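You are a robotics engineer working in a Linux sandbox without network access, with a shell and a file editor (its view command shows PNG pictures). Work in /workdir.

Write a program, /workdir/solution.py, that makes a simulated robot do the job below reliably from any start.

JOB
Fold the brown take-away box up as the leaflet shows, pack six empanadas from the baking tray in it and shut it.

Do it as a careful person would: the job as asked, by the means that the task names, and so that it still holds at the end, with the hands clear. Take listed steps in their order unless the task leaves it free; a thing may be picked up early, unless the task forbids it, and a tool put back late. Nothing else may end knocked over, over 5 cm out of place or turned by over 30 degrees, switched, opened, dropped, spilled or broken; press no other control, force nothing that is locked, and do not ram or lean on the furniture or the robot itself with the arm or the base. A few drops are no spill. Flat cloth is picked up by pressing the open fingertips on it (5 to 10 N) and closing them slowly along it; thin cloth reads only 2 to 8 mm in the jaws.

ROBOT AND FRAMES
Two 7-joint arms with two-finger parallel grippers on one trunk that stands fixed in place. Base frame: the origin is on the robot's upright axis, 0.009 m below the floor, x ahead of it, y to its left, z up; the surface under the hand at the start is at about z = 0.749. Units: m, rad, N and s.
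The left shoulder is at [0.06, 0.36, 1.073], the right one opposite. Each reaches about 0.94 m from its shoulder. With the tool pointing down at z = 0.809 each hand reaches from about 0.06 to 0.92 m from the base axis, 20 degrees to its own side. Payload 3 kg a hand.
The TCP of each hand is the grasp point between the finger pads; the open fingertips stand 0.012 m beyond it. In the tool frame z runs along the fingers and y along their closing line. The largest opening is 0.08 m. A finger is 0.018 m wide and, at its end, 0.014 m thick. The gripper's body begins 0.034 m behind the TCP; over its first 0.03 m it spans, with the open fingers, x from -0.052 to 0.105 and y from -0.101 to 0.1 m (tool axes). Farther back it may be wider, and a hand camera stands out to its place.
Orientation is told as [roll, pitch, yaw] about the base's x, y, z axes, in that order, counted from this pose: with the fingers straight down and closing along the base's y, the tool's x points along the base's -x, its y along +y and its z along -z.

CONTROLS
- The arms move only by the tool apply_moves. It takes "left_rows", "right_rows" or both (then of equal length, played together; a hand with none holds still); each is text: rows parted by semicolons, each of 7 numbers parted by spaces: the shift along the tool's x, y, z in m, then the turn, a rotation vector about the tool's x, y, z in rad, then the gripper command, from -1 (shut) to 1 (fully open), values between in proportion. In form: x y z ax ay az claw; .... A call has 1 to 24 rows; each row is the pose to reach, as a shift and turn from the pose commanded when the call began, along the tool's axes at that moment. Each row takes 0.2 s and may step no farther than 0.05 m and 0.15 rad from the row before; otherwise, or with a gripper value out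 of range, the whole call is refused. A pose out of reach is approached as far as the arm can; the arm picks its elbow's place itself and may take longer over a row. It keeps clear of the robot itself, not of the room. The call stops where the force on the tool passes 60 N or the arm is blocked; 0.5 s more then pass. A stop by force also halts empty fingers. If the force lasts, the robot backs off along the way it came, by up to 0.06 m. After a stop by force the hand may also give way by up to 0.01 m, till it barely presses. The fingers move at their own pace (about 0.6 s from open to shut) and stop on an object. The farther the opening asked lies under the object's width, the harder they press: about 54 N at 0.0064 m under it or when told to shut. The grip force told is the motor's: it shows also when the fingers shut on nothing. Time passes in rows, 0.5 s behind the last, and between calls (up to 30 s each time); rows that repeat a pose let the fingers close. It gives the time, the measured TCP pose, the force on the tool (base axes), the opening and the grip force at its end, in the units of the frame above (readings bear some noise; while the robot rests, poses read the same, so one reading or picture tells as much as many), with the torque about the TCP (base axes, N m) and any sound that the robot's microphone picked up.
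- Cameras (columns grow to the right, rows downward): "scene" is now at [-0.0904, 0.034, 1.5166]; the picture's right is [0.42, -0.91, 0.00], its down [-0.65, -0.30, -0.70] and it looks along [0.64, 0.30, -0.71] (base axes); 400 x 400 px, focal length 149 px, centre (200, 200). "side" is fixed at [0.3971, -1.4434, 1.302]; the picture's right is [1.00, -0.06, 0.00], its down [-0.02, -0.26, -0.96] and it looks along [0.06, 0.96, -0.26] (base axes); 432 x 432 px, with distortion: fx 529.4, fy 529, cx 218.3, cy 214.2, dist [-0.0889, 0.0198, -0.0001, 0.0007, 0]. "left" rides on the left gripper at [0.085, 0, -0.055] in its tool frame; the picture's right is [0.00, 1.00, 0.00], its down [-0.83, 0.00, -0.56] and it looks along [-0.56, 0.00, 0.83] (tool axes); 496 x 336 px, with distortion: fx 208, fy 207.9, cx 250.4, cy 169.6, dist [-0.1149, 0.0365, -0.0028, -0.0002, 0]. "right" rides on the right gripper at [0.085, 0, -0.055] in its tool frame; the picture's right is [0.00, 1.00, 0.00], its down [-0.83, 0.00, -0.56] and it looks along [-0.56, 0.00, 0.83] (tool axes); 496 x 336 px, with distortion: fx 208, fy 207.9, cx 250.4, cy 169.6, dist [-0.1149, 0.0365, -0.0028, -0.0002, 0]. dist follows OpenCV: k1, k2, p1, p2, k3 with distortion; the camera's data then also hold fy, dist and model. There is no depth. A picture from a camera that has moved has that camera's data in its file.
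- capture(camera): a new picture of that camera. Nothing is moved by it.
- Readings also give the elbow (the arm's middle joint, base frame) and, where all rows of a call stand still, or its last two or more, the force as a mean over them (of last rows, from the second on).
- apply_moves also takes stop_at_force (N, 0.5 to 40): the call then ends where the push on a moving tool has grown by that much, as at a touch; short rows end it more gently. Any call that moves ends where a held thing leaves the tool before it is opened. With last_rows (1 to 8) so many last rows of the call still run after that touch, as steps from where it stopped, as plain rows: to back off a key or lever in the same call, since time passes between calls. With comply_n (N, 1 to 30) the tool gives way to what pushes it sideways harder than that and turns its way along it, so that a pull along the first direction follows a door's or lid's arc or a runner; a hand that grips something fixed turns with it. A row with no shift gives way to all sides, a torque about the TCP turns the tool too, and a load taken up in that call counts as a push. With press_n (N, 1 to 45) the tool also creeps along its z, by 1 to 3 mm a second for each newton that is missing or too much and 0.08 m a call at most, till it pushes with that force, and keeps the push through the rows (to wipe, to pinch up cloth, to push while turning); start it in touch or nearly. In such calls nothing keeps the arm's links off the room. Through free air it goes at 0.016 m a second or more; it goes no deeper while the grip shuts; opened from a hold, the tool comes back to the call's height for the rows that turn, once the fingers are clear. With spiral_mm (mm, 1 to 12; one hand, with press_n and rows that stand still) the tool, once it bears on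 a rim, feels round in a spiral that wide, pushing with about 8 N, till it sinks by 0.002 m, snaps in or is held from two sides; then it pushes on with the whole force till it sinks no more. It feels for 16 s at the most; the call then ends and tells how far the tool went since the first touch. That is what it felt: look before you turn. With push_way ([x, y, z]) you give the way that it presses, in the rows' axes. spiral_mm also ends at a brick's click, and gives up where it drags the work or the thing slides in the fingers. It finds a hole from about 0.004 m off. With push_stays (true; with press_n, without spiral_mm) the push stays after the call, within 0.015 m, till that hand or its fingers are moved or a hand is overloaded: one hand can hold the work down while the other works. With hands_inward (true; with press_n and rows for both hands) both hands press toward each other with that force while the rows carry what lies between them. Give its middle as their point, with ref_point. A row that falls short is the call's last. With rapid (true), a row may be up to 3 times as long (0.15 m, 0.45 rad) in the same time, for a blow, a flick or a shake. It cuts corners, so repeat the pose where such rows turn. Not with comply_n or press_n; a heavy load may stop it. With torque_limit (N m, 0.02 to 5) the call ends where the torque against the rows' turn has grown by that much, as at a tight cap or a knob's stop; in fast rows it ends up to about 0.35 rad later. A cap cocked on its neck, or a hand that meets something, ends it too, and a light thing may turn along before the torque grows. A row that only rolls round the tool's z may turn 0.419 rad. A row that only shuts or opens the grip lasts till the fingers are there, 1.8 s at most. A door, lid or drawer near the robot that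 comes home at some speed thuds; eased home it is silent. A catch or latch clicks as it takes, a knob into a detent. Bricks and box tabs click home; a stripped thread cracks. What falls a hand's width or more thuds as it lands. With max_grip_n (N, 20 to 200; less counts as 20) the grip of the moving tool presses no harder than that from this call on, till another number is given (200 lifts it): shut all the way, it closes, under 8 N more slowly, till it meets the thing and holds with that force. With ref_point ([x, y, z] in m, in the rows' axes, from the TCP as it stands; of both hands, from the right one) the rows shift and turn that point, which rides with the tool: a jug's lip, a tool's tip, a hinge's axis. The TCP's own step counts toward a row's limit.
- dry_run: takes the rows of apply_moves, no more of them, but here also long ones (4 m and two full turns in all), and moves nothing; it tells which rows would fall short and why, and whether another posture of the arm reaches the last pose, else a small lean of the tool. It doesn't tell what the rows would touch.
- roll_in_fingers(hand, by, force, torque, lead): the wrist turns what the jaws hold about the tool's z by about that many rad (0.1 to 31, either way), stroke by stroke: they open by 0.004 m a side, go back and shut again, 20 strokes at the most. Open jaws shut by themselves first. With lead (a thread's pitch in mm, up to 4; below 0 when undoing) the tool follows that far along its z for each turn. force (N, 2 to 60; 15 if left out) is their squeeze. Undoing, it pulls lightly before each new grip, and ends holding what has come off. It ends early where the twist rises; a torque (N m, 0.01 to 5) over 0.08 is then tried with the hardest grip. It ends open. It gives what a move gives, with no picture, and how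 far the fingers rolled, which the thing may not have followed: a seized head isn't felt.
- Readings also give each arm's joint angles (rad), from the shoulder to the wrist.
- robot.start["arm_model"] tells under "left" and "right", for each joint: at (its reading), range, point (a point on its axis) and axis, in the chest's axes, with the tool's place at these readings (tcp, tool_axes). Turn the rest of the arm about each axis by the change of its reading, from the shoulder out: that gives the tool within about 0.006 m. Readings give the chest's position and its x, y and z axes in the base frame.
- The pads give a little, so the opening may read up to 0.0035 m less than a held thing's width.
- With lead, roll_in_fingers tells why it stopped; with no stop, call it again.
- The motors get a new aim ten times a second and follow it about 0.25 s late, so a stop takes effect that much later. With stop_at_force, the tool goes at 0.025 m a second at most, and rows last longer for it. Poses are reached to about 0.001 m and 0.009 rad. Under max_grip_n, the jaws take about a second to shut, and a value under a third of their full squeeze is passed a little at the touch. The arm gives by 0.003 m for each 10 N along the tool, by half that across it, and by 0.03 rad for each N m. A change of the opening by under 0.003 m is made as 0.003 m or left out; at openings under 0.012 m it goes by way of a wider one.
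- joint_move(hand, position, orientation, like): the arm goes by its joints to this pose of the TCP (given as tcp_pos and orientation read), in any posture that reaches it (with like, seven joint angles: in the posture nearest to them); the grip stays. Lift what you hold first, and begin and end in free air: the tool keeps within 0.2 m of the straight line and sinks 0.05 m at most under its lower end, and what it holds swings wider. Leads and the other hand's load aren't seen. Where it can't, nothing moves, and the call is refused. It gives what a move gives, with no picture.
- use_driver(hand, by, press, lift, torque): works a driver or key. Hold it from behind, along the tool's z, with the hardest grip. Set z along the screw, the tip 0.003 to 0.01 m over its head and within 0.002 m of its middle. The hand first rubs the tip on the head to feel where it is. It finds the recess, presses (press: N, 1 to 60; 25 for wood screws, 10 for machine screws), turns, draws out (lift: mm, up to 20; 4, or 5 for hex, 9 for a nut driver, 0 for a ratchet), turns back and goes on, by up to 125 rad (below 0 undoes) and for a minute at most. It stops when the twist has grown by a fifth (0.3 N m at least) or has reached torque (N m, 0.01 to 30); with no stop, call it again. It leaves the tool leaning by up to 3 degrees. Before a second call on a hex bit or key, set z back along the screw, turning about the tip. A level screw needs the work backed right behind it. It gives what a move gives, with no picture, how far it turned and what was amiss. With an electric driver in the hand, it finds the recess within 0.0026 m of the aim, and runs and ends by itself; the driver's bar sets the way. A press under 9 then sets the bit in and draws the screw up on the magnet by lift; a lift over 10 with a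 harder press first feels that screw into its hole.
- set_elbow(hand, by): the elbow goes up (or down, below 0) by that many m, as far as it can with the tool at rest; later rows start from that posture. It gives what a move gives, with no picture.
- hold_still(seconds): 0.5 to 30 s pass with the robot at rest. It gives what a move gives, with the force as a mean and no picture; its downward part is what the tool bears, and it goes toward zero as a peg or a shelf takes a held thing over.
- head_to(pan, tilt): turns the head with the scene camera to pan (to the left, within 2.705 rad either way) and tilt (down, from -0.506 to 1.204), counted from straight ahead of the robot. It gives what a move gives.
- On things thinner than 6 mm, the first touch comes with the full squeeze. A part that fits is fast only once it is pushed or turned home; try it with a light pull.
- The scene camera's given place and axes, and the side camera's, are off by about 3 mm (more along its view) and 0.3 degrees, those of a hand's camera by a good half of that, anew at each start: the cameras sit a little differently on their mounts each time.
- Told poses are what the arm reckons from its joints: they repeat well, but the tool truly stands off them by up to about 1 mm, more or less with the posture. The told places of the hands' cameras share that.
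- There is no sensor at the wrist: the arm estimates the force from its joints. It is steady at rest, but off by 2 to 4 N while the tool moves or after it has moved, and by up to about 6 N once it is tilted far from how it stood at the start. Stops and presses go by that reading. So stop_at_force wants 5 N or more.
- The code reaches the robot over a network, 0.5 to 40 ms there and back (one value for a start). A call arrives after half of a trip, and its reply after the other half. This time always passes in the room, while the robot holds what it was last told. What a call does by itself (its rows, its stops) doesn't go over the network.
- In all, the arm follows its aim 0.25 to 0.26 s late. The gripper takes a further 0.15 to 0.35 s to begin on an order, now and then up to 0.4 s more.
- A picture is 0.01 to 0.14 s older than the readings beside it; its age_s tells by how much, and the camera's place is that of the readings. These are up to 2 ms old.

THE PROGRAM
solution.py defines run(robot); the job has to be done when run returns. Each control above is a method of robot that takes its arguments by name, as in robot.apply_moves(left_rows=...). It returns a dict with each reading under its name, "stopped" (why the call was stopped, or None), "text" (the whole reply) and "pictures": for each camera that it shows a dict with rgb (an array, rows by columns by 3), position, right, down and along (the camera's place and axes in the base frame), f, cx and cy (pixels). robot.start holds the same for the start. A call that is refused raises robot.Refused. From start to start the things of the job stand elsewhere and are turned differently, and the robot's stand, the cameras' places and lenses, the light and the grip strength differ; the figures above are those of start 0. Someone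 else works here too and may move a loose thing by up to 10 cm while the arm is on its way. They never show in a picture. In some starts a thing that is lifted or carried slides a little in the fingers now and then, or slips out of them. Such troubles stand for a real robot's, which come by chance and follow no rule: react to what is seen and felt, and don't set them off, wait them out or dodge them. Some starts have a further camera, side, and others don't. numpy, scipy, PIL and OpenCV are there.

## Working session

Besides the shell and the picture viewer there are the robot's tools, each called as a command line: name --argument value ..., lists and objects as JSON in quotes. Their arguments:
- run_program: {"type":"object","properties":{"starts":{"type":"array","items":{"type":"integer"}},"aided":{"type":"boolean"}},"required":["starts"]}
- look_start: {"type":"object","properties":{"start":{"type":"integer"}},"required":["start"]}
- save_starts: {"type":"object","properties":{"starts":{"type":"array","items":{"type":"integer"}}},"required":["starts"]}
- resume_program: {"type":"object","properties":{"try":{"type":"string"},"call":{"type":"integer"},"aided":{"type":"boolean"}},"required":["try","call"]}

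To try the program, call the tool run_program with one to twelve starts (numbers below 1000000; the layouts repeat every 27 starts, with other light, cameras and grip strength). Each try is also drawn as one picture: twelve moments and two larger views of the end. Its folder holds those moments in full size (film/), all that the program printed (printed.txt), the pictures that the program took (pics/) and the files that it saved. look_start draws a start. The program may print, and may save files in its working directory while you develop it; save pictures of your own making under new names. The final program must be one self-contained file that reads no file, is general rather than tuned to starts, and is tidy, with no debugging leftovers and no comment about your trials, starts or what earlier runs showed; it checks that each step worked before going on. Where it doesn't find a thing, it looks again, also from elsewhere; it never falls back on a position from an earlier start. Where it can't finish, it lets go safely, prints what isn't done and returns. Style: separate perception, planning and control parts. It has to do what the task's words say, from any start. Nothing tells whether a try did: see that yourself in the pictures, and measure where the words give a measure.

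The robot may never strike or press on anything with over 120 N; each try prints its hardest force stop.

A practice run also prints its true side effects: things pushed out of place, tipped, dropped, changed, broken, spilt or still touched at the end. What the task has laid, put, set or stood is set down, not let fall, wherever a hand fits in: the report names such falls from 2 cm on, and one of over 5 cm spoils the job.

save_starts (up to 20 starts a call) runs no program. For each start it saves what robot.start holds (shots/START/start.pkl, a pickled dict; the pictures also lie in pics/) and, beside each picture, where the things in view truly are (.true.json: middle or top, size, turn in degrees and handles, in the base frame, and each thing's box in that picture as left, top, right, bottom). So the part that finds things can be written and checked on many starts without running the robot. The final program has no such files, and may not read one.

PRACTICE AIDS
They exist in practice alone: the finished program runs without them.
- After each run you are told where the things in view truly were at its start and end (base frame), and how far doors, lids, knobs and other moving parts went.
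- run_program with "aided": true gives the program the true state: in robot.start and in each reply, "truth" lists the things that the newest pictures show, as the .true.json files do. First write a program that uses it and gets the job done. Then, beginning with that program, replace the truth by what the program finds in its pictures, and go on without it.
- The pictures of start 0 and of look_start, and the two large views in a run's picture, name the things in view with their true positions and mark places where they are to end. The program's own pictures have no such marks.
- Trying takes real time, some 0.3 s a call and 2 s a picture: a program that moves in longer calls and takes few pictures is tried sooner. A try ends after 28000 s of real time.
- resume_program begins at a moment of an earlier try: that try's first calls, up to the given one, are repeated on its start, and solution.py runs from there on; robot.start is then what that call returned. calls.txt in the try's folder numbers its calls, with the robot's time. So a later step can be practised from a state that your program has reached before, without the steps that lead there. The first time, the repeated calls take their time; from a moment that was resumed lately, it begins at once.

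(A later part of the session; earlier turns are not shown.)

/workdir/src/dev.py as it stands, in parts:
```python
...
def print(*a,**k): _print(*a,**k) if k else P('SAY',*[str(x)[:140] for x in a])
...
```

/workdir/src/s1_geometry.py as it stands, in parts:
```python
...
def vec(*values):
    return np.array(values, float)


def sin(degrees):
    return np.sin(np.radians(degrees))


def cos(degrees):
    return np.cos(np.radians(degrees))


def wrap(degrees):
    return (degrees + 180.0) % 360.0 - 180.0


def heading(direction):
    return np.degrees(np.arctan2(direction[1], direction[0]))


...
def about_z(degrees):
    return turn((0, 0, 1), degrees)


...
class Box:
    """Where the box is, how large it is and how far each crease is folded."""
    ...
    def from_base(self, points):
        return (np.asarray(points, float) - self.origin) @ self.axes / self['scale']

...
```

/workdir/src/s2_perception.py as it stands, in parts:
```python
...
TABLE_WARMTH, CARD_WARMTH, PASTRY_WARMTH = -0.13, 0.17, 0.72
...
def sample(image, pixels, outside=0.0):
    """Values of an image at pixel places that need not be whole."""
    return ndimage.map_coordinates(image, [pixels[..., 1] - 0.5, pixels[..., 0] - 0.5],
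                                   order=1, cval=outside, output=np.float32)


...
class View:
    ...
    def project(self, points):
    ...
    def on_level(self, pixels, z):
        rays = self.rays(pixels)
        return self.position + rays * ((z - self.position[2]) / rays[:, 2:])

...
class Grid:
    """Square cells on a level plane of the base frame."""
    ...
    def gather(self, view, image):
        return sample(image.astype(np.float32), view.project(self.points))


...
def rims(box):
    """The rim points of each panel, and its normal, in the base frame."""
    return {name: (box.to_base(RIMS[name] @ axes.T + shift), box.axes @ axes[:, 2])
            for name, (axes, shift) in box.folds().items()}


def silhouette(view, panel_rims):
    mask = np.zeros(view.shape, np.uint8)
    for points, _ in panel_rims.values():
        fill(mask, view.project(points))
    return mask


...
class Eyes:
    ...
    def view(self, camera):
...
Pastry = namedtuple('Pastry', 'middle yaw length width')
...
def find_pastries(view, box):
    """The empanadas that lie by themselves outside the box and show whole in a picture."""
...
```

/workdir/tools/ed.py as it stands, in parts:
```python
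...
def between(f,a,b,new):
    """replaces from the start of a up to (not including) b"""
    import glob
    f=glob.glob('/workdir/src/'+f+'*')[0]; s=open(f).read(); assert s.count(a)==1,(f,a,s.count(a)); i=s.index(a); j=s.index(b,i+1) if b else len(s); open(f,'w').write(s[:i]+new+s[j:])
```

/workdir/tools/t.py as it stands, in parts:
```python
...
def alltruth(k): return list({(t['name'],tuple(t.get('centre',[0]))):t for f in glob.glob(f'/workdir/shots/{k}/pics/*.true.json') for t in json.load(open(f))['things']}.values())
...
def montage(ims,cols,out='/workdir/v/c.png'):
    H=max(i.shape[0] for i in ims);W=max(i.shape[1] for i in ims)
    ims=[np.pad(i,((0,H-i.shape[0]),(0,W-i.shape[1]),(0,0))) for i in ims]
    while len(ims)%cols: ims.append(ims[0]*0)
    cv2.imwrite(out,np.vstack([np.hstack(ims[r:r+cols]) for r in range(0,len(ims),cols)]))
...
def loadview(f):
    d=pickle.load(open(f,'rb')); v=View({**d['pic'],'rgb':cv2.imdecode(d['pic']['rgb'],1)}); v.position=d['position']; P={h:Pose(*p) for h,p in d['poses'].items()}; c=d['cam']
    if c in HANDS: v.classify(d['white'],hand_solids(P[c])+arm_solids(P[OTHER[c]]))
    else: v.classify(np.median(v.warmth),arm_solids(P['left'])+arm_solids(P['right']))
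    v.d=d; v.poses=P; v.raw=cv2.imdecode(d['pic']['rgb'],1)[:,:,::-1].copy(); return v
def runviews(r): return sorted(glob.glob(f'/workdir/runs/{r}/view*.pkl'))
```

```bash
cd /workdir && cat src/s6_pack.py src/s8_job.py src/dev.py src/x.py src/x4.py tools/build.py tools/l.sh tools/f.sh
```

```text
# ======================================================================
# Control: packing
# ======================================================================

TRAY_FLOOR = 0.004
GRIP_HEIGHT = 0.003     # of the fingertips over an empanada's underside
LOWEST_IN_BOX = 0.0105  # of the fingertips, with the hand's body just over the walls
LIFT, LIFT_OVER_WALL = 0.036, 0.062     # of a carried empanada's underside
ROWS = {'front': 0.042, 'back': -0.048, 'middle': -0.005}


class Packer:
    """Lays the empanadas in the box in two columns of three."""

    def __init__(self, bench):
        self.bench, self.arms, self.planner = bench, bench.arms, bench.planner
        self.hand = bench.planner.hand_at[1]
        self.length = self.width = self.grip_width = None

    def pastries_in_view(self):
        return find_pastries(self.bench.eyes.view(self.hand), self.bench.box)

    def overlook(self, point):
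        """Takes the camera to where it sees a point of the table and all round it."""
        planner, shoulder = self.planner, self.planner.shoulders[self.hand]
        yaw = heading(point - shoulder)
        spot = shoulder + about_z(yaw) @ vec(np.clip(planner.stretch(self.hand, point) - 0.08, 0.4, 0.72), 0, 0)
        spot = planner.room.off_wall(spot, 0.17)
        self.bench.travel(self.hand, Pose(vec(*spot[:2], self.bench.box['z'] + 0.24), about_z(yaw) @ DOWN, OPEN))

    def grasp(self, pastry, height, width):
        """The pose astride an empanada, leaning as little as the arm's reach and the wall ask for."""
        planner = self.planner
        away = heading(pastry.middle - planner.shoulders[self.hand])
        yaw = away + wrap(2 * (pastry.yaw - away)) / 2
        for lean in range(0, 27, 2):
            axes = about_z(yaw) @ turn((0, 1, 0), -lean) @ DOWN
            if planner.stretch(self.hand, pastry.middle - (WRIST + TIP) * axes[:, 2]) < REACH:
                break
        return fingertips_at((*pastry.middle[:2], self.bench.box['z'] + height), axes, width)

    def pick(self, pastry):
        """Grips an empanada just firmly enough to carry it."""
        arms, hand = self.arms, self.hand
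        for _ in range(3):
            self.bench.travel(hand, self.grasp(pastry, 0.075, OPEN), max_grip_n=200)
            aimed = pastry.middle
            pastry = min(self.pastries_in_view(), key=lambda seen: np.linalg.norm(seen.middle - aimed), default=None)
            if pastry is None:
                return False
            if np.linalg.norm(pastry.middle - aimed) < 0.01:
                break
        self.length, self.width = pastry.length, (pastry.width + pastry.length / 2) / 2
        arms.move(hand, [self.grasp(pastry, height, self.width + 0.0073) for height in (0.075, 0.075, 0.075, 0.04)])
        arms.move(hand, [self.grasp(pastry, TRAY_FLOOR + GRIP_HEIGHT, None)], 0.008)
        return self.close_gently()

    def jog(self, change):
        self.arms.move(self.hand, [Pose(width=self.arms.pose(self.hand).width + change)] * 4)

    def close_gently(self):
        """Feels for the empanada a millimetre at a time.

        The jaws' least step is 3 mm, and they squeeze hard once the opening asked lies under
        the thing's width. So each touch is made by asking for 2.1 mm, which they round up.
        """
        self.jog(-0.005)
        for _ in range(8):
            self.jog(-0.0021)
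            if self.arms.grip(self.hand) > 1.7:
                return True
            self.jog(0.005)
            self.jog(-0.003)
        return False

    def place(self, x, y):
        bench, arms, hand = self.bench, self.arms, self.hand
        here = bench.in_box(arms.aim[hand])
        low, high = LIFT + GRIP_HEIGHT, LIFT_OVER_WALL + GRIP_HEIGHT
        bench.go(hand, Pose(vec(*here.pos[:2], low + TIP)), step=0.01)
        bench.go(hand, fingertips_at((x, 0.175, low), DOWN), fingertips_at((x, 0.175, high), DOWN),
                 fingertips_at((x, y, high), DOWN), step=0.02, swing=0.1)
        bench.box, agreement = track_box(bench.box, [bench.eyes.view(hand)], {})
        P('carried %.2f'%agreement,arms.grip(hand),tstr(True),held())
        if arms.grip(hand) < 0.7:
            return False
        bench.go(hand, fingertips_at((x, y, high), DOWN), fingertips_at((x, y, LOWEST_IN_BOX), DOWN), step=0.008)
        self.jog(0.005)
        bench.go(hand, fingertips_at((x, y, 0.08), DOWN), step=0.015)
        return True

    def spread(self, x):
        """Pushes the front and the back empanada of a column apart with the backs of the fingers."""
        bench, hand = self.bench, self.hand

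        def at(z, width):
            return fingertips_at((x, ROWS['middle'], z), DOWN, width)

        bench.go(hand, at(0.06, 0), *[Pose()] * 4)
        bench.go(hand, at(LOWEST_IN_BOX, 0), step=0.008)
        widths = np.linspace(0, self.width + 0.008, 9)[2:]
        bench.go(hand, *[at(LOWEST_IN_BOX, width) for width in widths for _ in range(2)], *[Pose()] * 4)
        bench.go(hand, *[Pose(width=self.width - 0.01)] * 4, at(0.08, None), step=0.015)

    def pack(self):
        bench = self.bench
        bench.rest(OTHER[self.hand])
        for sx in (1, -1):
            for row in ROWS:
                if row == 'middle':
                    self.spread(sx * (self.length / 2 + 0.001))
                self.overlook(self.planner.room.tray)
                pastry = min(self.pastries_in_view(), key=lambda p: self.planner.stretch(self.hand, p.middle) + 9 * (self.planner.room.from_tray(p.middle[None])[0] > 0))
                P('pick',self.pick(pastry),self.length,self.width,self.grip_width,self.arms.grip(self.hand))
                self.place(sx * (self.length / 2 + 0.001), ROWS[row])
                bench.hover(self.hand, (-0.04, 0), DOWN, height=0.17)
                bench.look([self.hand])
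                P(emp())


# ======================================================================
# The job
# ======================================================================

Step = namedtuple('Step', 'key words action')
ATTEMPTS = 3


def job_steps(bench):
    """The leaflet's steps in their order, with the packing before the lid is shut."""
    def crease(name, words, length, enough, farthest):
        return Step(name, words, lambda: Crease(bench, name, length).fold(enough, farthest))

    place = vec(bench.box['x'], bench.box['y'], bench.box['yaw'])[None]
    sides = sorted((-1, 1), key=lambda sx: bench.planner.shortfall(('side', sx), place, 0.004)[0])
    return [
        *(crease(('side', sx), 'fold a side up', WALL, 72, 138) for sx in sides),
        Step(('ears', 1), 'fold the front ears in', lambda: fold_ears(bench, 1)),
        Step(('ears', -1), 'fold the back ears in', lambda: fold_ears(bench, -1)),
        crease('top', 'crease the inner wall', INNER_WALL, 55, 120),
        Step('front', 'lock the front wall', lambda: close_front_wall(bench)),
        *(crease(('wing', sx), 'fold a wing of the lid up', WING, 87, 157) for sx in sides),
        crease('flap', 'fold the flap of the lid up', FLAP, 84, 157),
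        Step('pack', 'pack the empanadas', lambda: Packer(bench).pack()),
        Step('lid', 'shut the lid', lambda: Lid(bench).shut()),
    ]


def free_hands(bench):
    """Lets go of everything and lifts both hands clear, as far as that can be done."""
    for hand in HANDS:
        try:
            bench.let_go(hand)
        except (Trouble, bench.robot.Refused) as trouble:
            print('The %s hand could not be lifted clear: %s' % (hand, trouble))


def do_step(bench, step):
    """Does a step; after a mishap it lets go, looks at the box again and tries anew."""
    for attempt in range(ATTEMPTS):
        try:
            if attempt:
                free_hands(bench)
                for hand in HANDS:
                    bench.rest(hand)
                bench.look_around()
            make_room(bench)
            step.action()
            return
        except Trouble as trouble:
            if attempt == ATTEMPTS - 1:
                raise
            print('Trying again to %s: %s' % (step.words, trouble))


def run(robot):
    bench = Bench(robot)
    steps = [Step(None, 'find, fold, pack and shut the box', None)]
    try:
        bench.survey()
        steps = job_steps(bench)
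        while steps:
            bench.steps_left = [step.key for step in steps]
            do_step(bench, steps[0])
            steps.pop(0)
        print('The box is folded, packed with six empanadas and shut.')
    except (Trouble, robot.Refused) as trouble:
        if bench.box is not None:
            free_hands(bench)
        print('Stopped: %s. Not done: %s.' % (trouble, '; '.join(step.words for step in steps)))

# ---------------------------------------------------------------- development only
import pickle, time, sys, traceback
np.set_printoptions(precision=4,suppress=True,linewidth=200)
TN={'right side':('side',-1),'left side':('side',1),'back wall':'back','front wall':'front','wall top':'top','inner wall':'inner','lid':'lid','lid flap':'flap','right lid wing':('wing',-1),'left lid wing':('wing',1),
'right back ear':('ear',-1,-1),'left back ear':('ear',1,-1),'right front ear':('ear',-1,1),'left front ear':('ear',1,1)}
def SN(n): return n[:3] if isinstance(n,str) else n[0][0].upper()+''.join('-+'[x>0] for x in n[1:])
LOG=open('log.txt','w'); FULL=open('full.txt','w'); NC=[0]; G={'truth':[],'ang':{},'T0':time.time(),'hard':''}
def P(*a):
    for f in (LOG,FULL): print('#%d'%NC[0],*a,file=f,flush=True)
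def tstr(all=False):
    b=G.get('bench'); o=[]
    for t in G['truth']:
        if t['name']=='brown take-away box' and b and b.box:
            v='d%s y%.0f%s'%(np.round(b.box.from_base(t['centre'])*1e3-[0,0,1]).astype(int),wrap(t['yaw']+180-b.box['yaw']),' t%d'%t['tilt'] if t['tilt'] else '')
            if all or G.get('v')!=v: o.append(v)
            G['v']=v
        n=TN.get(t['name'][20:])
        if n:
            if abs(G['ang'].get(n,0)-t['now'])>0.6: o.append('%s=%.0f'%(SN(n),t['now'])); G['ang'][n]=t['now']
    return ' '.join(o)
class Count:
    def __init__(s,r): s.r=r; s.start=r.start; s.Refused=r.Refused
    def __getattr__(s,k):
        def f(**kw):
            NC[0]+=1; r=getattr(s.r,k)(**kw); G['truth']=r.get('truth',[]); b=G.get('bench')
            if k=='capture': G['pic']=r['pictures'][kw['camera']]
            if k in('apply_moves','hold_still') and b and b.box:
                h=G['h']='left' if 'left_rows' in kw else 'right' if 'right_rows' in kw else G.get('h','left')
                fr=[x for x in traceback.extract_stack() if x.name not in('f','move','go','wait','<lambda>','wrapped','travel','hover')][-1]
                A=b.box.axes.T@Rotation.from_euler('xyz',r[h+'_orientation']).as_matrix()@DOWN
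                print('#%d %s:%d %s%s t%.1f F%s w%.1f/%.1f g%.0f'%(NC[0],fr.name[:9],fr.lineno,h[0],np.round(b.box.from_base(r[h+'_tcp_pos'])*1e3).astype(int),np.degrees(np.arcsin(A[2,1])),np.round((r[h+'_wrist_force']-b.arms.idle_force[h])@b.box.axes).astype(int),r[h+'_width']*1e3,(float(kw.get(h+'_rows','-1').split()[-1])+1)*40,r[h+'_grip_force']),tstr(),file=FULL,flush=True)
                L=r['text'].split('\n'); hard=' '.join(l for l in L if 'hardest' in l)
                ex=[l[:150] for l in L if any(w in l for w in('heard','out of reach','leant')) or 'stopped' in l and 'as was asked' not in l]+[hard]*(hard!=G['hard']); G['hard']=hard
                if ex: P('!',fr.name,fr.lineno,*[e.replace('(the readings are from after the stop)','').replace('the commanded pose is now the measured one','').replace('the force on the tool','F') for e in ex])
            return r
        return f
def after(cls,name,fn):
    old=getattr(cls,name) if cls else globals()[name]
    def wrapped(*a,**k):
        try: r=old(*a,**k)
        except Trouble as e: P('TROUBLE in',name,str(e)[:60]); raise
        fn(r,*a,**k); return r
    setattr(cls,name,wrapped) if cls else globals().__setitem__(name,wrapped)
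def _view(v,s,cam):
    b=G['bench']; v.n=NC[0]
    pickle.dump(dict(pic={**G['pic'],'rgb':cv2.imencode('.png',G['pic']['rgb'])[1]},cam=cam,position=v.position,white=np.median(s.whites[cam][:4]) if cam in HANDS else None,poses={h:tuple(s.arms.pose(h)) for h in HANDS},truth=G['truth'],box=b.box and b.box.state),open('view%04d.pkl'%NC[0],'wb')); tstr()
after(Eyes,'view',_view)
def _track(r,box,views,unsure): G['ag']=G.get('ag','')+' %.2f'%r[1]
after(None,'track_box',_track)
def _look(r,s,hands=(),unsure=None):
    t=tstr(True); o=[]
    for n in PANELS:
        a=G['ang'].get(n,0); e=s.box[n]-a
        if n in (unsure or {}) or G['truth'] and abs(e)>10 and abs(e-G.get(('e',n),0))>8: o.append('%s %.0f(%.0f)'%(SN(n),s.box[n],a)); G['e',n]=e
    P('look%s'%G.pop('ag',''),t,*o)
after(Bench,'look',_look)
after(Bench,'look_around',lambda r,s,*a:P('around',G.pop('ag',''),tstr(True)))
_print=print
def print(*a,**k): _print(*a,**k) if k else P('SAY',*[str(x)[:140] for x in a])
after(Bench,'survey',lambda r,s:P('survey',s.box.origin,'yaw%.0f scale %.4f'%(s.box['yaw'],s.box['scale']),tstr(True),{h:len(m) for h,m in s.eyes.mounts.items()}))
after(None,'slide_box',lambda r,b,goal:P('slid to',goal.origin[:2],'%.0f'%goal['yaw'],'miss',np.round((b.box.origin-goal.origin)[:2]*1e3),'%.1f'%(b.box['yaw']-goal['yaw'])))
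def mark(b,tag):
    P('==',tag,'t%.0f real%.0f'%(b.arms.readings['time'],time.time()-G['T0']))
    pickle.dump(dict(box=b.box.state,room={**b.planner.room.__dict__,'grid':(b.planner.room.grid.points.mean((0,1)),)},hand_at=b.planner.hand_at,whites=b.eyes.whites,mounts=b.eyes.mounts,aim={h:tuple(p) for h,p in b.arms.aim.items()},idle=b.arms.idle_force,resting=b.resting,shoulders=b.planner.shoulders,tag=tag),open('state%04d.pkl'%NC[0],'wb'))
def begin(robot):
    b=G['bench']=Bench(Count(robot))
    if STATE:
        import zlib,base64
        NC[0],s=pickle.loads(zlib.decompress(base64.b85decode(STATE))); b.box=Box(s['box']); b.planner=Planner.__new__(Planner); b.planner.hand_at=s['hand_at']; b.planner.shoulders=s['shoulders']
        r=b.planner.room=Room.__new__(Room); r.__dict__.update(s['room']); r.grid=Grid(r.grid[0],0.9,0.005)
        for k in ('tray_distance','tall_distance'): setattr(r,k,signed_distance(getattr(r,k),0.005))
        b.eyes.whites,b.eyes.mounts,b.arms.aim,b.arms.idle_force,b.resting=s['whites'],s['mounts'],{h:Pose(*p) for h,p in s['aim'].items()},s['idle'],s['resting']; G['tag']=s['tag']
    else: b.survey()
    return b
def emp():
    b=G['bench']; return ' '.join('(%d,%d,%d y%d%s)'%(*np.round(b.box.from_base(t['centre'])*1e3),wrap(t['yaw']-b.box['yaw']),' t%d'%t['tilt'] if t['tilt']>2 else '') for t in G['truth'] if t['name']=='empanada' and b.box.from_base(t['centre'])[1]<0.2)
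def held():
    b=G['bench']; p=b.arms.pose('left'); E=[t for t in G['truth'] if t['name']=='empanada']
    if not E: return 'none'
    t=min(E,key=lambda t:np.linalg.norm(t['centre']-p.pos)); return '%s t%d'%(np.round((t['centre']-p.pos)@p.axes*1e3).astype(int),t['tilt'])
def run(robot):
    b=begin(robot); steps=job_steps(b)
    if STATE: steps=steps[[s.key for s in steps].index(G['tag']):]
    try:
        while steps:
            b.steps_left=[s.key for s in steps]; mark(b,steps[0].key)
            if steps[0].key==UNTIL: break
            do_step(b,steps.pop(0))
    except Trouble as e: P('END',e); free_hands(b)
    P('== end t%.0f real%.0f'%(b.arms.readings['time'],time.time()-G['T0']))
UNTIL='lid'
def run(robot):
    b=begin(robot); pk=Packer(b); h=pk.hand; a=b.arms; b.rest('right'); room=b.planner.room
    slots=[(x,y) for y in (0.0,0.07,0.14) for x in (0.0,-0.1)]
    for k in range(9):
      try:
        if not slots: break
        pk.overlook(room.tray); L=[p for p in pk.pastries_in_view() if b.box.from_base(p.middle)[1]>0.2]
        if not L: P('none seen'); break
        p=min(L,key=lambda p:b.planner.stretch(h,p.middle)); n=NC[0]; ok=pk.pick(p)
        P(len(L),'pick',ok,NC[0]-n,'r%.2f wall%.3f W%.1f w%.1f g%.1f F%.0f'%(b.planner.stretch(h,p.middle),room.from_wall(p.middle),pk.width*1e3,a.pose(h).width*1e3,a.grip(h),a.force(h)[2]),held())
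        if ok and pk.place(*slots[0]): slots.pop(0)
      except Trouble as e: P('TROUBLE',e); b.let_go(h)
    P('t',a.readings['time'])
"""build.py [experiment.py [run call]] -> solution.py"""
import sys,glob,pickle,zlib,base64
s=''.join(open(f).read() for f in sorted(glob.glob('/workdir/src/s[0-9]_*.py')))
if len(sys.argv)>1:
    st=None
    if len(sys.argv)>2:
        d=pickle.load(open('/workdir/runs/%s/state%04d.pkl'%(sys.argv[2],int(sys.argv[3])),'rb'))
        for k in ('tray_distance','tall_distance'): d['room'][k]=d['room'][k]<0
        st=base64.b85encode(zlib.compress(pickle.dumps((int(sys.argv[3]),d))))
    s+=open('/workdir/src/dev.py').read()+'STATE=%r\n'%st+open(sys.argv[1]).read()
compile(s,'solution.py','exec'); open('/workdir/solution.py','w').write(s)
#!/bin/bash
# l.sh n : compact logs of the last n runs
for d in $(ls -d /workdir/runs/*|tail -$1); do echo "--- $(basename $d)"; python - $d <<'PY'
import sys,re
o=''
for l in open(sys.argv[1]+'/log.txt'):
    l=l.rstrip(); m=re.match(r'#\d+ look ([\d. ]+?) *(?:d\[ *(-?\d+) +(-?\d+) +(-?\d+)\] y(-?\d+))?(?: ([A-Za-z].*))?$',l)
    if m and min(map(float,m[1].split()))>0.8 and all(abs(int(m[i] or 0))<=3 for i in (2,3,4,5)): o+=' '+m[6]+';' if m[6] else ''
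    elif ' == ' in l: o+=' |'+re.sub(r"[ ()']|== | t\d+ real\d+" if 'end' not in l else '== ','',l.replace('== ','').split(' t')[0] if 'end' not in l else l)
    else: o+='\n'+l[:220]
print(o.strip())
PY
tail -4 $d/printed.txt|cut -c1-200; done
#!/bin/bash
# f.sh run_start from to
awk -F'[# ]' -v a=$2 -v b=$3 '$2>=a&&$2<=b' /workdir/runs/$1/full.txt | grep -v ' ! ' | sed -E 's/ +/ /g; s/\[ /[/g' | cut -c1-${4:-130}
```

```bash
cd /workdir && cat tools/t.py tools/ed.py; grep -n "lidpt" -A14 src/e1.py | sed -n 1,70p; ls runs | tail -20; df -h . | tail -1
```

```text
import pickle, json, glob, os, time, sys
for _f in ('s1_geometry','s2_perception','s3_planning'):
    if os.path.exists(f'/workdir/src/{_f}.py'): exec(compile(open(f'/workdir/src/{_f}.py').read(),_f,'exec'))
np.set_printoptions(precision=4,suppress=True,linewidth=200)
def ori2R(o): return Rotation.from_euler('xyz',o).as_matrix()@DOWN
def poseof(d,h): return Pose(np.array(d[h+'_tcp_pos']),ori2R(d[h+'_orientation']),d[h+'_width'])
TN={'right side':('side',-1),'left side':('side',1),'back wall':'back','front wall':'front','wall top':'top','inner wall':'inner','lid':'lid','lid flap':'flap','right lid wing':('wing',-1),'left lid wing':('wing',1),
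'right back ear':('ear',-1,-1),'left back ear':('ear',1,-1),'right front ear':('ear',-1,1),'left front ear':('ear',1,1)}
PIV={'right side':(-0.106,0),'left side':(0.106,0),'back wall':(0,-0.1057),'front wall':(0,0.1056),'lid':(0,-0.158),'lid flap':(0,-0.361),'right lid wing':(-0.1025,-0.2597),'left lid wing':(0.1025,-0.2597)}
def alltruth(k): return list({(t['name'],tuple(t.get('centre',[0]))):t for f in glob.glob(f'/workdir/shots/{k}/pics/*.true.json') for t in json.load(open(f))['things']}.values())
def truebox(T):
    A=[];B=[];st={};zs=[];y0=None
    for t in T:
        if t['name'][20:] in TN: st[TN[t['name'][20:]]]=t['now']
    for t in T:
        n=t['name'][20:]
        if t['name']=='brown take-away box': A.append((0,0));B.append(t['centre'][:2]); y0=t['yaw']+180; zs+=[t['centre'][2]-CARD/2,t['foot_top_z'][0]]
        if n in PIV and ('lid' not in n or abs(st.get('back',0))<3): A.append(PIV[n]);B.append(t['pivot'][:2])
    if y0 is None: return None
    A=np.array(A);B=np.array(B); a=A-A.mean(0);c=B-B.mean(0); w=0.01
    y=np.degrees(np.arctan2((a[:,0]*c[:,1]-a[:,1]*c[:,0]).sum()+w*sin(y0),(a*c).sum()+w*cos(y0)))
    o=B.mean(0)-about_z(y)[:2,:2]@A.mean(0)
    return Box({'x':o[0],'y':o[1],'z':np.mean(zs),'yaw':y,**st})
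def overlay(v,box,s=1):
    im=cv2.resize(v.rgb[:,:,::-1].astype(np.uint8),None,fx=s,fy=s); im[cv2.resize((~v.seen).astype(np.uint8),None,fx=s,fy=s)>0]//=2
    for p,_ in rims(box).values(): cv2.polylines(im,[np.round((v.project(p)*s-.5)*8).astype(np.int32)],True,(0,0,255),1,cv2.LINE_AA,3)
    return im
def montage(ims,cols,out='/workdir/v/c.png'):
    H=max(i.shape[0] for i in ims);W=max(i.shape[1] for i in ims)
    ims=[np.pad(i,((0,H-i.shape[0]),(0,W-i.shape[1]),(0,0))) for i in ims]
    while len(ims)%cols: ims.append(ims[0]*0)
    cv2.imwrite(out,np.vstack([np.hstack(ims[r:r+cols]) for r in range(0,len(ims),cols)]))
def startviews(k,cal=True):
    d=pickle.load(open(f'/workdir/shots/{k}/start.pkl','rb')); P={h:poseof(d,h) for h in HANDS}; V={}
    for h in HANDS:
        v=V[h]=View(d['pictures'][h]); v.err=mount_error(v,P[h])
        if v.err is not None and cal: v.position+=P[h].axes@v.err
        v.classify(np.mean([v.near(v.warmth,finger_shaft(P[h],s),5) for s in (-1,1)]),hand_solids(P[h])+arm_solids(P[OTHER[h]]))
    v=V['scene']=View(d['pictures']['scene']); v.classify(np.median(v.warmth),arm_solids(P['left'])+arm_solids(P['right']))
    return d,V
def loadview(f):
    d=pickle.load(open(f,'rb')); v=View({**d['pic'],'rgb':cv2.imdecode(d['pic']['rgb'],1)}); v.position=d['position']; P={h:Pose(*p) for h,p in d['poses'].items()}; c=d['cam']
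    if c in HANDS: v.classify(d['white'],hand_solids(P[c])+arm_solids(P[OTHER[c]]))
    else: v.classify(np.median(v.warmth),arm_solids(P['left'])+arm_solids(P['right']))
    v.d=d; v.poses=P; v.raw=cv2.imdecode(d['pic']['rgb'],1)[:,:,::-1].copy(); return v
def runviews(r): return sorted(glob.glob(f'/workdir/runs/{r}/view*.pkl'))
def sub(f,a,b):
    import glob
    f=glob.glob('/workdir/src/'+f+'*')[0]; s=open(f).read(); assert s.count(a)==1,(f,a,s.count(a)); open(f,'w').write(s.replace(a,b))
def between(f,a,b,new):
    """replaces from the start of a up to (not including) b"""
    import glob
    f=glob.glob('/workdir/src/'+f+'*')[0]; s=open(f).read(); assert s.count(a)==1,(f,a,s.count(a)); i=s.index(a); j=s.index(b,i+1) if b else len(s); open(f,'w').write(s[:i]+new+s[j:])
118:def lidpt(a1,a2,r,n,x=0):
119-    """point r along lid from lid hinge, n off the lid's inner face"""
120-    H=V(x,-0.1057-0.0523*np.cos(a1*D),T/2+0.0523*np.sin(a1*D)); a=(a1+a2)*D
121-    return H+r*V(0,-np.cos(a),np.sin(a))+n*V(0,np.sin(a),np.cos(a))
122-def lift_lid(b):
123-    truebox(b); R=rz(-90*D)@R0
124-    b.play(left=[(tip((-0.106,0.06,0.13),R),R,0.04),(tip((-0.106,0.06,0.025),R),R,0.04)]); b.play(left=[(None,None,0)],opts=dict(max_grip_n=20)); rep(b,'left','held')
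125-    def G(a,w,n=0.032):
126:        return (lidpt(a,0,0.155,n,-0.1025),rx(-(a-18)*D)@rz(90*D)@R0,w)
127-    h='right'; up(b,h); b.play(right=[G(0,0.04,0.13),G(0,0.04)]); b.play(right=[G(0,0)],opts=dict(max_grip_n=20)); rep(b,h,'held'); b.snap('scene')
128-    for a in (10,30,55):
129-        b.play(right=[G(a-10,0),G(a-5,0),G(a,0)],step=0.01); rep2(b,h,'lift %d'%a)
130-    b.last=b.r.hold_still(seconds=4)
131-    b.play(right=[G(a,0) for a in (45,35,25)],step=0.01); rep2(b,h,'back')
132-    b.play(right=[G(25,0.04)]); p,R,_=G(25,0); b.play(right=[(p-R[:,2]*0.06,)]); rep2(b,h,'free')
133-def pack(b,h='left'):
134-    truebox(b); b.snap('scene'); E=[t for t in b.last['truth'] if t['name']=='empanada']; W=0.041
135-    E.sort(key=lambda t:t['centre'][1]); P(len(E))
136-    for t,(x,y) in zip(E,[(0.051,0.072),(0.051,-0.075),(-0.051,0.072),(-0.051,-0.075),(0.051,0),(-0.051,0)]):
137-        p=b.Z.T@(np.array(t['centre'])-b.c)*[1,1,0]; R=b.Z.T@rz((t['yaw']-180)*D)@R0
138-        b.play(left=[(p+[0,0,0.1],R,0.055),(p+[0,0,0.0045+0.012+0.006],R,0.055)],opts=dict(max_grip_n=200))
139-        w=W-0.0004
140-        for i in range(4):
--
159:    if lam+a<90: return (lidpt(a1,a2,0.204+gap,-T/2)-R@V(-0.009,0,0.012-d),R,0.06)
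160:    return (lidpt(a1,a2,0.204-d,-T/2-gap)-R@V(-0.009 if lam+a<180 else 0.009,0,0.012),R,0.06)
051_start3
051_start6
052_start10
053_start10
054_start10
055_start1
056_start1
057_start6
058_start6
059_start1
059_start10
059_start21
060_start10
061_start10
062_start10
062_start19
062_start21
062_start22
062_start4
062_start7
/dev/vda        252G  2.2G   79G   3% /
```

```bash
cd /workdir && sed -n 150,160p src/e1.py; for r in 040 042 043; do echo "=== $r"; d=$(ls -d runs/${r}_*); awk '/^def run/,0' $d/solution.py | tail -32; done; ls runs/043*; cat $(ls -d runs/043_*)/log.txt 2>/dev/null | cut -c1-200 | head -50
```

```text
        if s:
            y1=y0-s*(W/2+0.02)
            b.play(left=[(V(x,y1,0.048),None,0)]*6+[(V(x,y1,0.0235),),(V(x,y-s*(W/2+0.014),0.0235),),(V(x,y-s*(W/2+0.018),0.0235),)],step=0.008)
        b.play(left=[(b.at(h)[0]*[1,1,0]+[0,0,0.1],)]); b.snap(h)
    for t in b.last['truth']:
        if t['name']=='empanada': P(np.round(b.Z.T@(np.array(t['centre'])-b.c)*1e3),t['yaw'],t['tilt'])
def GL(a1,a2,gap=0):
    a=a1+a2; d=np.interp(a,(10,40,120),(0.014,0.022,0.03))
    lam=np.interp(a,(8,22,70,110,180),(33,50,45,45,5)); R=rx(lam*D)@rz(90*D)@R0
    if lam+a<90: return (lidpt(a1,a2,0.204+gap,-T/2)-R@V(-0.009,0,0.012-d),R,0.06)
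    return (lidpt(a1,a2,0.204-d,-T/2-gap)-R@V(-0.009 if lam+a<180 else 0.009,0,0.012),R,0.06)
=== 040
def run(robot):
    b=Bot(Count(robot,562)); h='right'
    b.c=V(0.554,-0.0455,0.7487); b.Z=rz(10.7*D); b.snap('scene'); truebox(b)
    R=rx(-18*D)@rz(-90*D)@R0
    b.play(left=[(tip((-0.106,0.10,0.13),R),R,0.04),(tip((-0.106,0.075,0.028),R),R,0.04)]); b.play(left=[(None,None,0)],opts=dict(max_grip_n=20)); rep(b,'left','held')
    def G(a,w,n=0.032):
        return (lidpt(a,0,0.155,n,-0.1025),rx(-(a-18)*D)@rz(90*D)@R0,w)
    up(b,h); b.play(right=[G(0,0.04,0.13),G(0,0.04)]); b.play(right=[G(0,0)],opts=dict(max_grip_n=20)); rep(b,h,'held'); b.snap('scene')
    b.play(right=[G(a,0) for a in range(5,66,5)],step=0.01); rep2(b,h,'lift')
    b.last=b.r.hold_still(seconds=6)
    b.play(right=[G(a,0) for a in (55,45,35,25,15)],step=0.015); rep2(b,h,'back')
    b.play(right=[G(15,0.04)]); p,R,_=G(15,0); b.play(right=[(p-R[:,2]*0.06,)]); rep2(b,h,'free')
    G=GL; p,R,w=G(8,0,0.015)
    b.play(right=[(V(0,-0.42,0.16),rz(90*D)@R0),(p+[0,-0.02,0.06],R,w),(p,R,w)]); rep2(b,h,'under'); b.snap('scene')
    b.play(right=[G(a,0) for a in range(8,91,5)],step=0.01); rep2(b,h,'push')
    b.play(right=[G(90,a) for a in range(5,31,5)],step=0.01); rep2(b,h,'push')
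    b.snap('scene')
    b.play(left=[(None,None,0.04)]); rep2(b,h,'left open'); b.play(left=[(V(-0.106,0.12,0.10),),(V(-0.106,0.27,0.14),)]); rep2(b,h,'left free'); b.snap('left')
    for a in (45,55,65,70,75,80,85,90,92):
        b.play(right=[G(90,a-2),G(90,a)],step=0.006); rep2(b,h,'push %d'%a)
        if a in (55,70,80): b.snap('left')
        if abs(b.F(h)[2])>20: break
    b.snap('scene','left')
    b.last=b.r.hold_still(seconds=5)
    b.go(h,b.at(h)[0]+[0,0,0.03],step=0.005); rep2(b,h,'off')
    b.go(h,b.at(h)[0]+[0,-0.03,0.08],step=0.01); rep2(b,h,'off'); b.snap('left')
=== 042
def run(robot):
    b=Bot(Count(robot,592)); h='right'
    b.c=V(0.554,-0.0455,0.7487); b.Z=rz(10.7*D); truebox(b,False)
    def rp(tag):
        t=[t for t in b.last['truth'] if t['name'][20:]=='lid'][0]
        rep2(b,h,tag+' tip%s lidpiv%s FL%s'%(np.round(b.meas(h)[0]*1e3),np.round(b.Z.T@(np.array(t['pivot'])-b.c)*1e3),np.round(b.F('left'))))
    b.go(h,b.at(h)[0]+V(0,-15,-6)/1e3,step=0.003); rp('start')
    R=rx(-45*D)@rz(-90*D)@R0
    def Q(y,z): return (V(0,y/1e3,z/1e3)-R@V(-0.009,0,0.012),R,0.05)
    b.play(left=[Q(160,100),Q(115,84)])
    for y in (103,99,95,91):
        b.play(left=[Q(y,84)],step=0.003); rp('left %d'%y)
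    for d in ((0,-8),(0,-6),(0,-6),(0,-8),(0,-8),(0,-6),(0,-4),(0,-4),(0,-4),(0,-4)):
        b.go(h,b.at(h)[0]+V(0,*d)/1e3,step=0.003); rp(str(d))
        if abs(b.F(h)[2])>20: break
    b.play(left=[Q(160,110)]); b.snap('left')
    b.last=b.r.hold_still(seconds=5)
    b.go(h,b.at(h)[0]+[0,0,0.03],step=0.005); rp('off')
    b.go(h,b.at(h)[0]+[0,-0.01,0.04],step=0.01); rp('off'); b.snap('left')
=== 043
def run(robot):
    b=Bot(Count(robot,610)); h='right'
    b.c=V(0.554,-0.0455,0.7487); b.Z=rz(10.7*D); truebox(b,False)
    def rp(tag):
        P(tag,'z%.1f'%(b.meas(h)[0][2]*1e3-12),np.round(b.F(h)),*['%s %.1f'%(n,ang(b,n)/D) for n in ('lid','back wall','lid flap','left lid wing')],*[l for l in b.last['text'].split('\n') if 'heard' in l])
    rp('start'); b.last=b.r.hold_still(seconds=30); rp('30s')
    R=rz(90*D)@R0
    b.go(h,tip((0,0.08,0.1),R),R)
    for z in (68,62,58,55,52,49,46,43,40):
        b.go(h,tip((0,0.08,z/1e3),R),step=0.003); rp('press %d'%z)
        if abs(b.F(h)[2])>25: break
    b.last=b.r.hold_still(seconds=20); rp('held')
    b.go(h,b.at(h)[0]+[0,0,0.04],step=0.005); rp('off')
    b.go(h,b.at(h)[0]+[0,-0.01,0.04],step=0.01); b.last=b.r.hold_still(seconds=30); rp('30s'); b.snap('left','right')
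calls.txt
film
film.png
log.txt
pics
printed.txt
solution.py
#610 start z119.2 [-0. -0. -3.] lid 88.7 back wall 87.4 lid flap 90.1 left lid wing 88.8
#611 30s z119.3 [-0. -0. -3.] lid 88.7 back wall 87.4 lid flap 90.1 left lid wing 88.8
#613 press 68 z67.9 [ 1. -1.  1.] lid 88.8 back wall 87.4 lid flap 90.0 left lid wing 88.8
#614 press 62 z62.3 [ 1. -1.  1.] lid 90.3 back wall 87.5 lid flap 89.0 left lid wing 88.8
#615 press 58 z58.7 [ 2. -1.  0.] lid 91.3 back wall 87.7 lid flap 88.4 left lid wing 88.8
#616 press 55 z55.3 [ 1. -1. -0.] lid 92.1 back wall 87.8 lid flap 88.1 left lid wing 88.8
#617 press 52 z52.3 [ 0. -1.  1.] lid 92.9 back wall 88.1 lid flap 88.1 left lid wing 88.8
#618 press 49 z49.4 [ 0. -0.  1.] lid 93.4 back wall 88.4 lid flap 88.1 left lid wing 88.8
#619 press 46 z49.2 [-1. -1.  6.] lid 93.2 back wall 88.6 lid flap 88.3 left lid wing 88.8
#620 press 43 z49.1 [-3. -1. 12.] lid 93.2 back wall 88.6 lid flap 88.3 left lid wing 88.8
#621 press 40 z49.2 [-5. -1. 18.] lid 92.1 back wall 89.7 lid flap 89.6 left lid wing 88.8
#622 held z49.2 [-4. -1. 18.] lid 92.1 back wall 89.7 lid flap 89.4 left lid wing 88.8
#623 off z80.1 [ 1. -1. -3.] lid 92.0 back wall 87.6 lid flap 87.8 left lid wing 88.8
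#625 30s z120.1 [ 0. -0. -2.] lid 92.0 back wall 87.6 lid flap 87.8 left lid wing 88.8
```

```bash
cd /workdir && cat > /tmp/a.py <<'E'
exec(open('/workdir/tools/t.py').read())
ims=[]
for f in [runviews('062_start19')[-1],runviews('062_start19')[-2],'runs/058_start6/view0699.pkl','runs/058_start6/view0786.pkl']:
    v=loadview(f); b=Box(v.d['box']); print(f,find_pastries(v,b))
    im=v.raw[:,:,::-1].copy(); e=cv2.Canny(v.seen.astype(np.uint8)*255,10,20); im[e>0]=(255,0,0); ims.append(im)
montage(ims,2)
E
python /tmp/a.py | cut -c1-300
```

```text
/workdir/runs/062_start19/view0018.pkl []
/workdir/runs/062_start19/view0016.pkl [Pastry(middle=array([0.8577, 0.2197, 0.7572]), yaw=np.float64(-50.670227593463835), length=np.float64(0.09664363450057611), width=np.float64(0.04628168899520391)), Pastry(middle=array([0.7995, 0.1658, 0.7572]), yaw=np.float64(-43.93070579667211), length=np.flo
runs/058_start6/view0699.pkl []
runs/058_start6/view0786.pkl []
```

View /workdir/v/c.png

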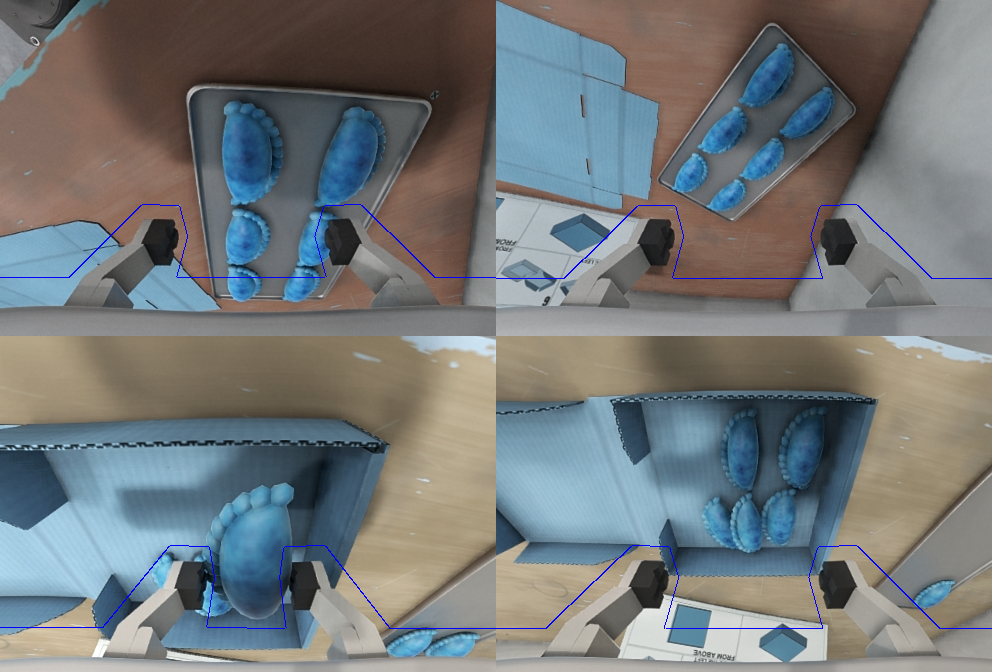

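```bash
cd /workdir && cat > /tmp/e.py <<'E'
exec(open('/workdir/tools/ed.py').read())
between('s2',"Pastry = namedtuple(",None,'''Pastry = namedtuple('Pastry', 'middle yaw length width')
PASTRY_RIM = 0.0115     # height over the table at which an empanada is widest


def from_pastry(pastry, points):
    """About how far points lie outside an empanada's oval, seen from above."""
    local = (np.asarray(points)[..., :2] - pastry.middle[:2]) @ about_z(pastry.yaw)[:2, :2] + 1e-9
    half = vec(pastry.length, pastry.width) / 2
    radius = np.linalg.norm(local / half, axis=-1)
    return radius * (radius - 1) / np.linalg.norm(local / half ** 2, axis=-1)


def match_ovals(grid, evidence):
    """Explains the evidence for pastry on a grid with ovals, the best fitting first."""
    patch = Grid(np.zeros(3), 22.6 * grid.cell, grid.cell).points
    ovals = [Pastry(np.zeros(3), yaw, 0.09, 0.045) for yaw in range(0, 180, 10)]
    kernels = []
    for oval in ovals:
        gap = from_pastry(oval, patch)
        inside, ring = gap < -0.001, (gap > 0.003) & (gap < 0.011)
        kernels.append((inside / inside.sum() - 0.5 * ring / ring.sum()).astype(np.float32))
    found, evidence = [], evidence.copy()
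    while len(found) < 12:
        scores = np.array([cv2.filter2D(evidence, -1, kernel) for kernel in kernels])
        k, row, column = np.unravel_index(scores.argmax(), scores.shape)
        if scores[k, row, column] < 0.8:
            break
        found.append(ovals[k]._replace(middle=grid.points[row, column]))
        evidence[from_pastry(found[-1], grid.points) < 0] = -1
    return found


def measure_pastry(view, mask, level):
    """The place and size of an empanada from its pixels."""
    contours = cv2.findContours(mask.astype(np.uint8), cv2.RETR_EXTERNAL, cv2.CHAIN_APPROX_NONE)[0]
    outline = view.on_level(max(contours, key=cv2.contourArea)[:, 0] + 0.5, level)
    moments = cv2.moments(1000 * outline[:, :2].astype(np.float32))
    yaw = heading((moments['mu20'] - moments['mu02'], 2 * moments['mu11'])) / 2
    local = outline @ about_z(yaw)
    return Pastry(about_z(yaw) @ (local.min(0) + local.max(0)) / 2, yaw, *np.ptp(local, axis=0)[:2])


def find_pastries(view, box):
    """The empanadas that a picture shows, in the box or outside it."""
    on_card = silhouette(view, rims(box))
    card = view.warmth[view.card & (on_card > 0)]
    above_card = min(np.percentile(card, 35) + 0.2, PASTRY_WARMTH) if len(card) > 500 else PASTRY_WARMTH
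    mask = view.seen & (view.warmth > np.where(cv2.dilate(on_card, np.ones((9, 9))), above_card, 0.45))
    mask = ndimage.binary_opening(mask)
    level = box['z'] + PASTRY_RIM
    grid = Grid(view.on_level(view.centre, level)[0], 0.33, 0.003)
    ovals = match_ovals(grid, grid.gather(view, np.where(mask, 1.0, -1.0) * view.seen))
    if not ovals:
        return []
    rows, columns = np.nonzero(mask)
    points = view.on_level(np.stack([columns, rows], 1) + 0.5, level)
    gaps = np.array([from_pastry(oval, points) for oval in ovals])
    owners = np.full(view.shape, -1)
    owners[rows, columns] = np.where(gaps.min(0) < 0.012, gaps.argmin(0), -1)
    return [measure_pastry(view, owners == k, level) for k in range(len(ovals))
            if np.percentile(view.warmth[owners == k], 75) > PASTRY_WARMTH]
''')
E
python /tmp/e.py; cat > tools/pt.py <<'E'
exec(open('/workdir/tools/t.py').read())
ims=[]
for r in sys.argv[1:]:
  E=[];t0=time.time();n=0
  for f in runviews(r):
    v=loadview(f)
    if not v.d['box'] or v.d['cam']!='left': continue
    b=Box(v.d['box']); T=[t for t in v.d['truth'] if t['name']=='empanada']
    if v.poses['left'].width<0.06: continue
    L=find_pastries(v,b); n+=1; bad=[]
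    for p in L:
        t=min(T,key=lambda t:np.linalg.norm(t['centre'][:2]-p.middle[:2]),default=None)
        if t is None or np.linalg.norm(t['centre'][:2]-p.middle[:2])>0.02: bad.append(('false',np.round(b.from_base(p.middle),2))); continue
        t['hit']=1; e=(p.middle-t['centre'])@about_z(t['yaw'])*1e3
        E.append((np.linalg.norm(p.middle-v.position),abs(b.from_base(p.middle)[1])<0.1,e[0],e[1],wrap(2*(p.yaw-t['yaw']))/2,(p.length-t['size'][0])*1e3,(p.width-t['size'][1])*1e3,t['size'][0]*1e3))
    for t in T:
        if 'hit' not in t and sample(v.seen,v.project(np.array(t['centre'])+np.array([(-.04,0,0),(.04,0,0),(0,.02,0),(0,-.02,0)])@about_z(t['yaw']).T)).min()>.99 and np.linalg.norm(t['centre']-v.position)<0.45: bad.append(('miss',np.round(b.from_base(t['centre']),2)))
    if bad:
        print(f[-22:],bad); im=v.raw.copy()
        for p in L:
            a=np.arange(0,360,10); cv2.polylines(im,[v.project(p.middle+np.stack([cos(a)*p.length/2,sin(a)*p.width/2,0*a],1)@about_z(p.yaw).T).astype(np.int32)],True,(255,0,0))
        ims.append(im)
  E=np.array(E); print(r,n,'%.2fs'%((time.time()-t0)/n))
  for nm,s in (('near',(E[:,0]<0.175)&(E[:,1]==0)),('far',(E[:,0]>0.25)&(E[:,1]==0)),('in',E[:,1]==1)):
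      if s.any(): print('  ',nm,s.sum(),'mean',E[s,2:].mean(0).round(1),'max',abs(E[s,2:7]).max(0).round(1))
if ims: montage(ims[:6],2)
E
python tools/pt.py 058_start6 062_start19 062_start7 062_start10 062_start22 062_start4; python - <<'E'
exec(open('/workdir/tools/t.py').read())
print([(k,len([t for t in alltruth(k) if t['name']=='empanada']),[round(t['size'][0]*1e3) for t in alltruth(k) if t['name']=='empanada'][0]) for k in sorted(map(int,os.listdir('/workdir/shots')))]); print([t for t in alltruth(3) if t['name'] in('empanada','baking tray')][-2:])
E
```

```text
58_start6/view0627.pkl [('miss', array([0.05, 0.04, 0.01]))]
58_start6/view0657.pkl [('miss', array([0.05, 0.04, 0.01]))]
58_start6/view0684.pkl [('false', array([0.04, 0.  , 0.01])), ('miss', array([0.06, 0.  , 0.02]))]
58_start6/view0689.pkl [('miss', array([0.05, 0.04, 0.01]))]
58_start6/view0712.pkl [('miss', array([0.05, 0.04, 0.01]))]
58_start6/view0714.pkl [('false', array([0.22, 0.3 , 0.01])), ('miss', array([0.2 , 0.3 , 0.01]))]
58_start6/view0750.pkl [('false', array([0.18, 0.31, 0.01]))]
58_start6/view0759.pkl [('miss', array([0.05, 0.04, 0.01]))]
058_start6 18 0.41s
   near 7 mean [ 0.6  1.2 -0.6  0.   0.4 94. ] max [2.8 2.6 1.4 1.2 4.1]
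   far 26 mean [ 2.6  1.2 -2.3 -3.1 -0.8 94. ] max [16.   7.4 58.8 28.9 13.3]
   in 18 mean [ 1.4 -1.1 -1.   1.7 -2.3 94. ] max [17.2  8.3 37.6 10.9 10.6]
062_start19 3 0.50s
   near 1 mean [ 0.8 -0.8 -1.   2.3  0.8 93. ] max [0.8 0.8 1.  2.3 0.8]
   far 11 mean [-1.  -3.7  0.4  1.1  4.  93. ] max [ 3.7  7.7  6.7  9.7 11. ]
62_start7/view0006.pkl [('false', array([-0.23, -0.11,  0.01])), ('false', array([-0.2 ,  0.32,  0.01]))]
62_start7/view0015.pkl [('false', array([0.13, 0.5 , 0.01])), ('false', array([0.18, 0.42, 0.01]))]
62_start7/view0032.pkl [('false', array([0.18, 0.42, 0.01])), ('false', array([0.13, 0.49, 0.01]))]
62_start7/view0036.pkl [('false', array([0.14, 0.5 , 0.01]))]
062_start7 18 0.35s
   near 9 mean [ 1.4 -0.3 -1.6  3.5  0.8 96. ] max [4.6 1.2 2.  6.4 1.7]
   far 33 mean [-2.  -1.  -1.9 -0.2  2.  96. ] max [19.1  4.2 11.6  8.7 13. ]
062_start10 12 0.44s
   near 6 mean [ 1.1  0.3 -0.3  0.6  0.7 84. ] max [1.6 0.6 1.5 1.2 3.7]
   far 27 mean [ 0.8  1.5  0.2 -4.8 -0.1 84. ] max [12.1 13.4 10.2 16.2  7.8]
   in 5 mean [ -1.7  -5.3 -11.9 -11.    4.1  84. ] max [ 8.5  8.1 26.2 25.   4.6]
062_start22 13 0.37s
   near 9 mean [-0.5 -0.1 -1.  -1.4  0.3 96. ] max [1.4 1.3 2.2 3.4 4.3]
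   far 28 mean [-1.8  0.7 -1.  -4.6  1.8 96. ] max [11.2  7.2  7.2  8.6  9.4]
   in 1 mean [-2.8 15.6 12.2 -9.8 -3.2 96. ] max [ 2.8 15.6 12.2  9.8  3.2]
62_start4/view0009.pkl [('false', array([-0.22, -0.08,  0.01]))]
62_start4/view0094.pkl [('false', array([0.02, 0.09, 0.01]))]
062_start4 13 0.40s
   near 7 mean [ 1.4  0.8  0.3  0.2 -0.3 89. ] max [1.9 1.2 1.5 0.6 2.3]
   far 31 mean [ 2.4  1.1  0.4  0.2  0.1 89. ] max [11.9  4.9 12.9 11.7  9.7]
   in 5 mean [ 2.1 -2.1 -3.4 -1.   7.  89. ] max [3.5 2.2 4.5 2.2 8.3]
[(0, 6, 94), (1, 6, 92), (2, 6, 88), (3, 6, 92), (4, 6, 89), (5, 6, 90), (6, 6, 94), (7, 6, 96), (8, 6, 91), (9, 6, 93), (10, 6, 84), (11, 6, 97), (12, 6, 88), (13, 6, 83), (14, 6, 92), (15, 6, 94), (16, 6, 95), (17, 6, 92), (18, 6, 93), (19, 6, 93), (20, 6, 89), (21, 6, 83), (22, 6, 96), (23, 6, 90), (24, 6, 84), (25, 6, 94), (26, 6, 88), (27, 6, 94), (28, 6, 92), (29, 6, 88), (30, 6, 92), (31, 6, 89), (32, 6, 90), (33, 6, 94), (34, 6, 96), (35, 6, 91), (36, 6, 93), (37, 6, 84), (38, 6, 97), (39, 6, 88), (46, 6, 93), (48, 6, 83)]
[{'name': 'empanada', 'centre': [0.596, 0.345, 0.758], 'size': [0.092, 0.046, 0.022], 'yaw': -24.0, 'tilt': 0, 'foot_top_z': [0.746, 0.769], 'box': [163, 130, 190, 169]}, {'name': 'baking tray', 'centre': [0.61, 0.382, 0.747], 'size': [0.172, 0.34, 0.009], 'yaw': 71.0, 'tilt': 0, 'foot_top_z': [0.742, 0.751], 'box': [151, 56, 266, 220]}]
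```

```bash
cd /workdir && cat > /tmp/a.py <<'E'
exec(open('/workdir/tools/t.py').read())
ims=[]
for f in ['runs/058_start6/view0657.pkl','runs/058_start6/view0684.pkl','runs/062_start7/view0032.pkl']:
    v=loadview(f); b=Box(v.d['box']); im=v.raw.copy()
    for p in find_pastries(v,b):
        a=np.arange(0,360,10); cv2.polylines(im,[v.project(p.middle+np.stack([cos(a)*p.length/2,sin(a)*p.width/2,0*a],1)@about_z(p.yaw).T).astype(np.int32)],True,(255,0,0))
    ims.append(im); ims.append(cv2.applyColorMap(np.clip(v.warmth*200,0,255).astype(np.uint8),cv2.COLORMAP_TURBO))
montage(ims,2)
E
python /tmp/a.py | cut -c1-300
```

```text
(no output)
```

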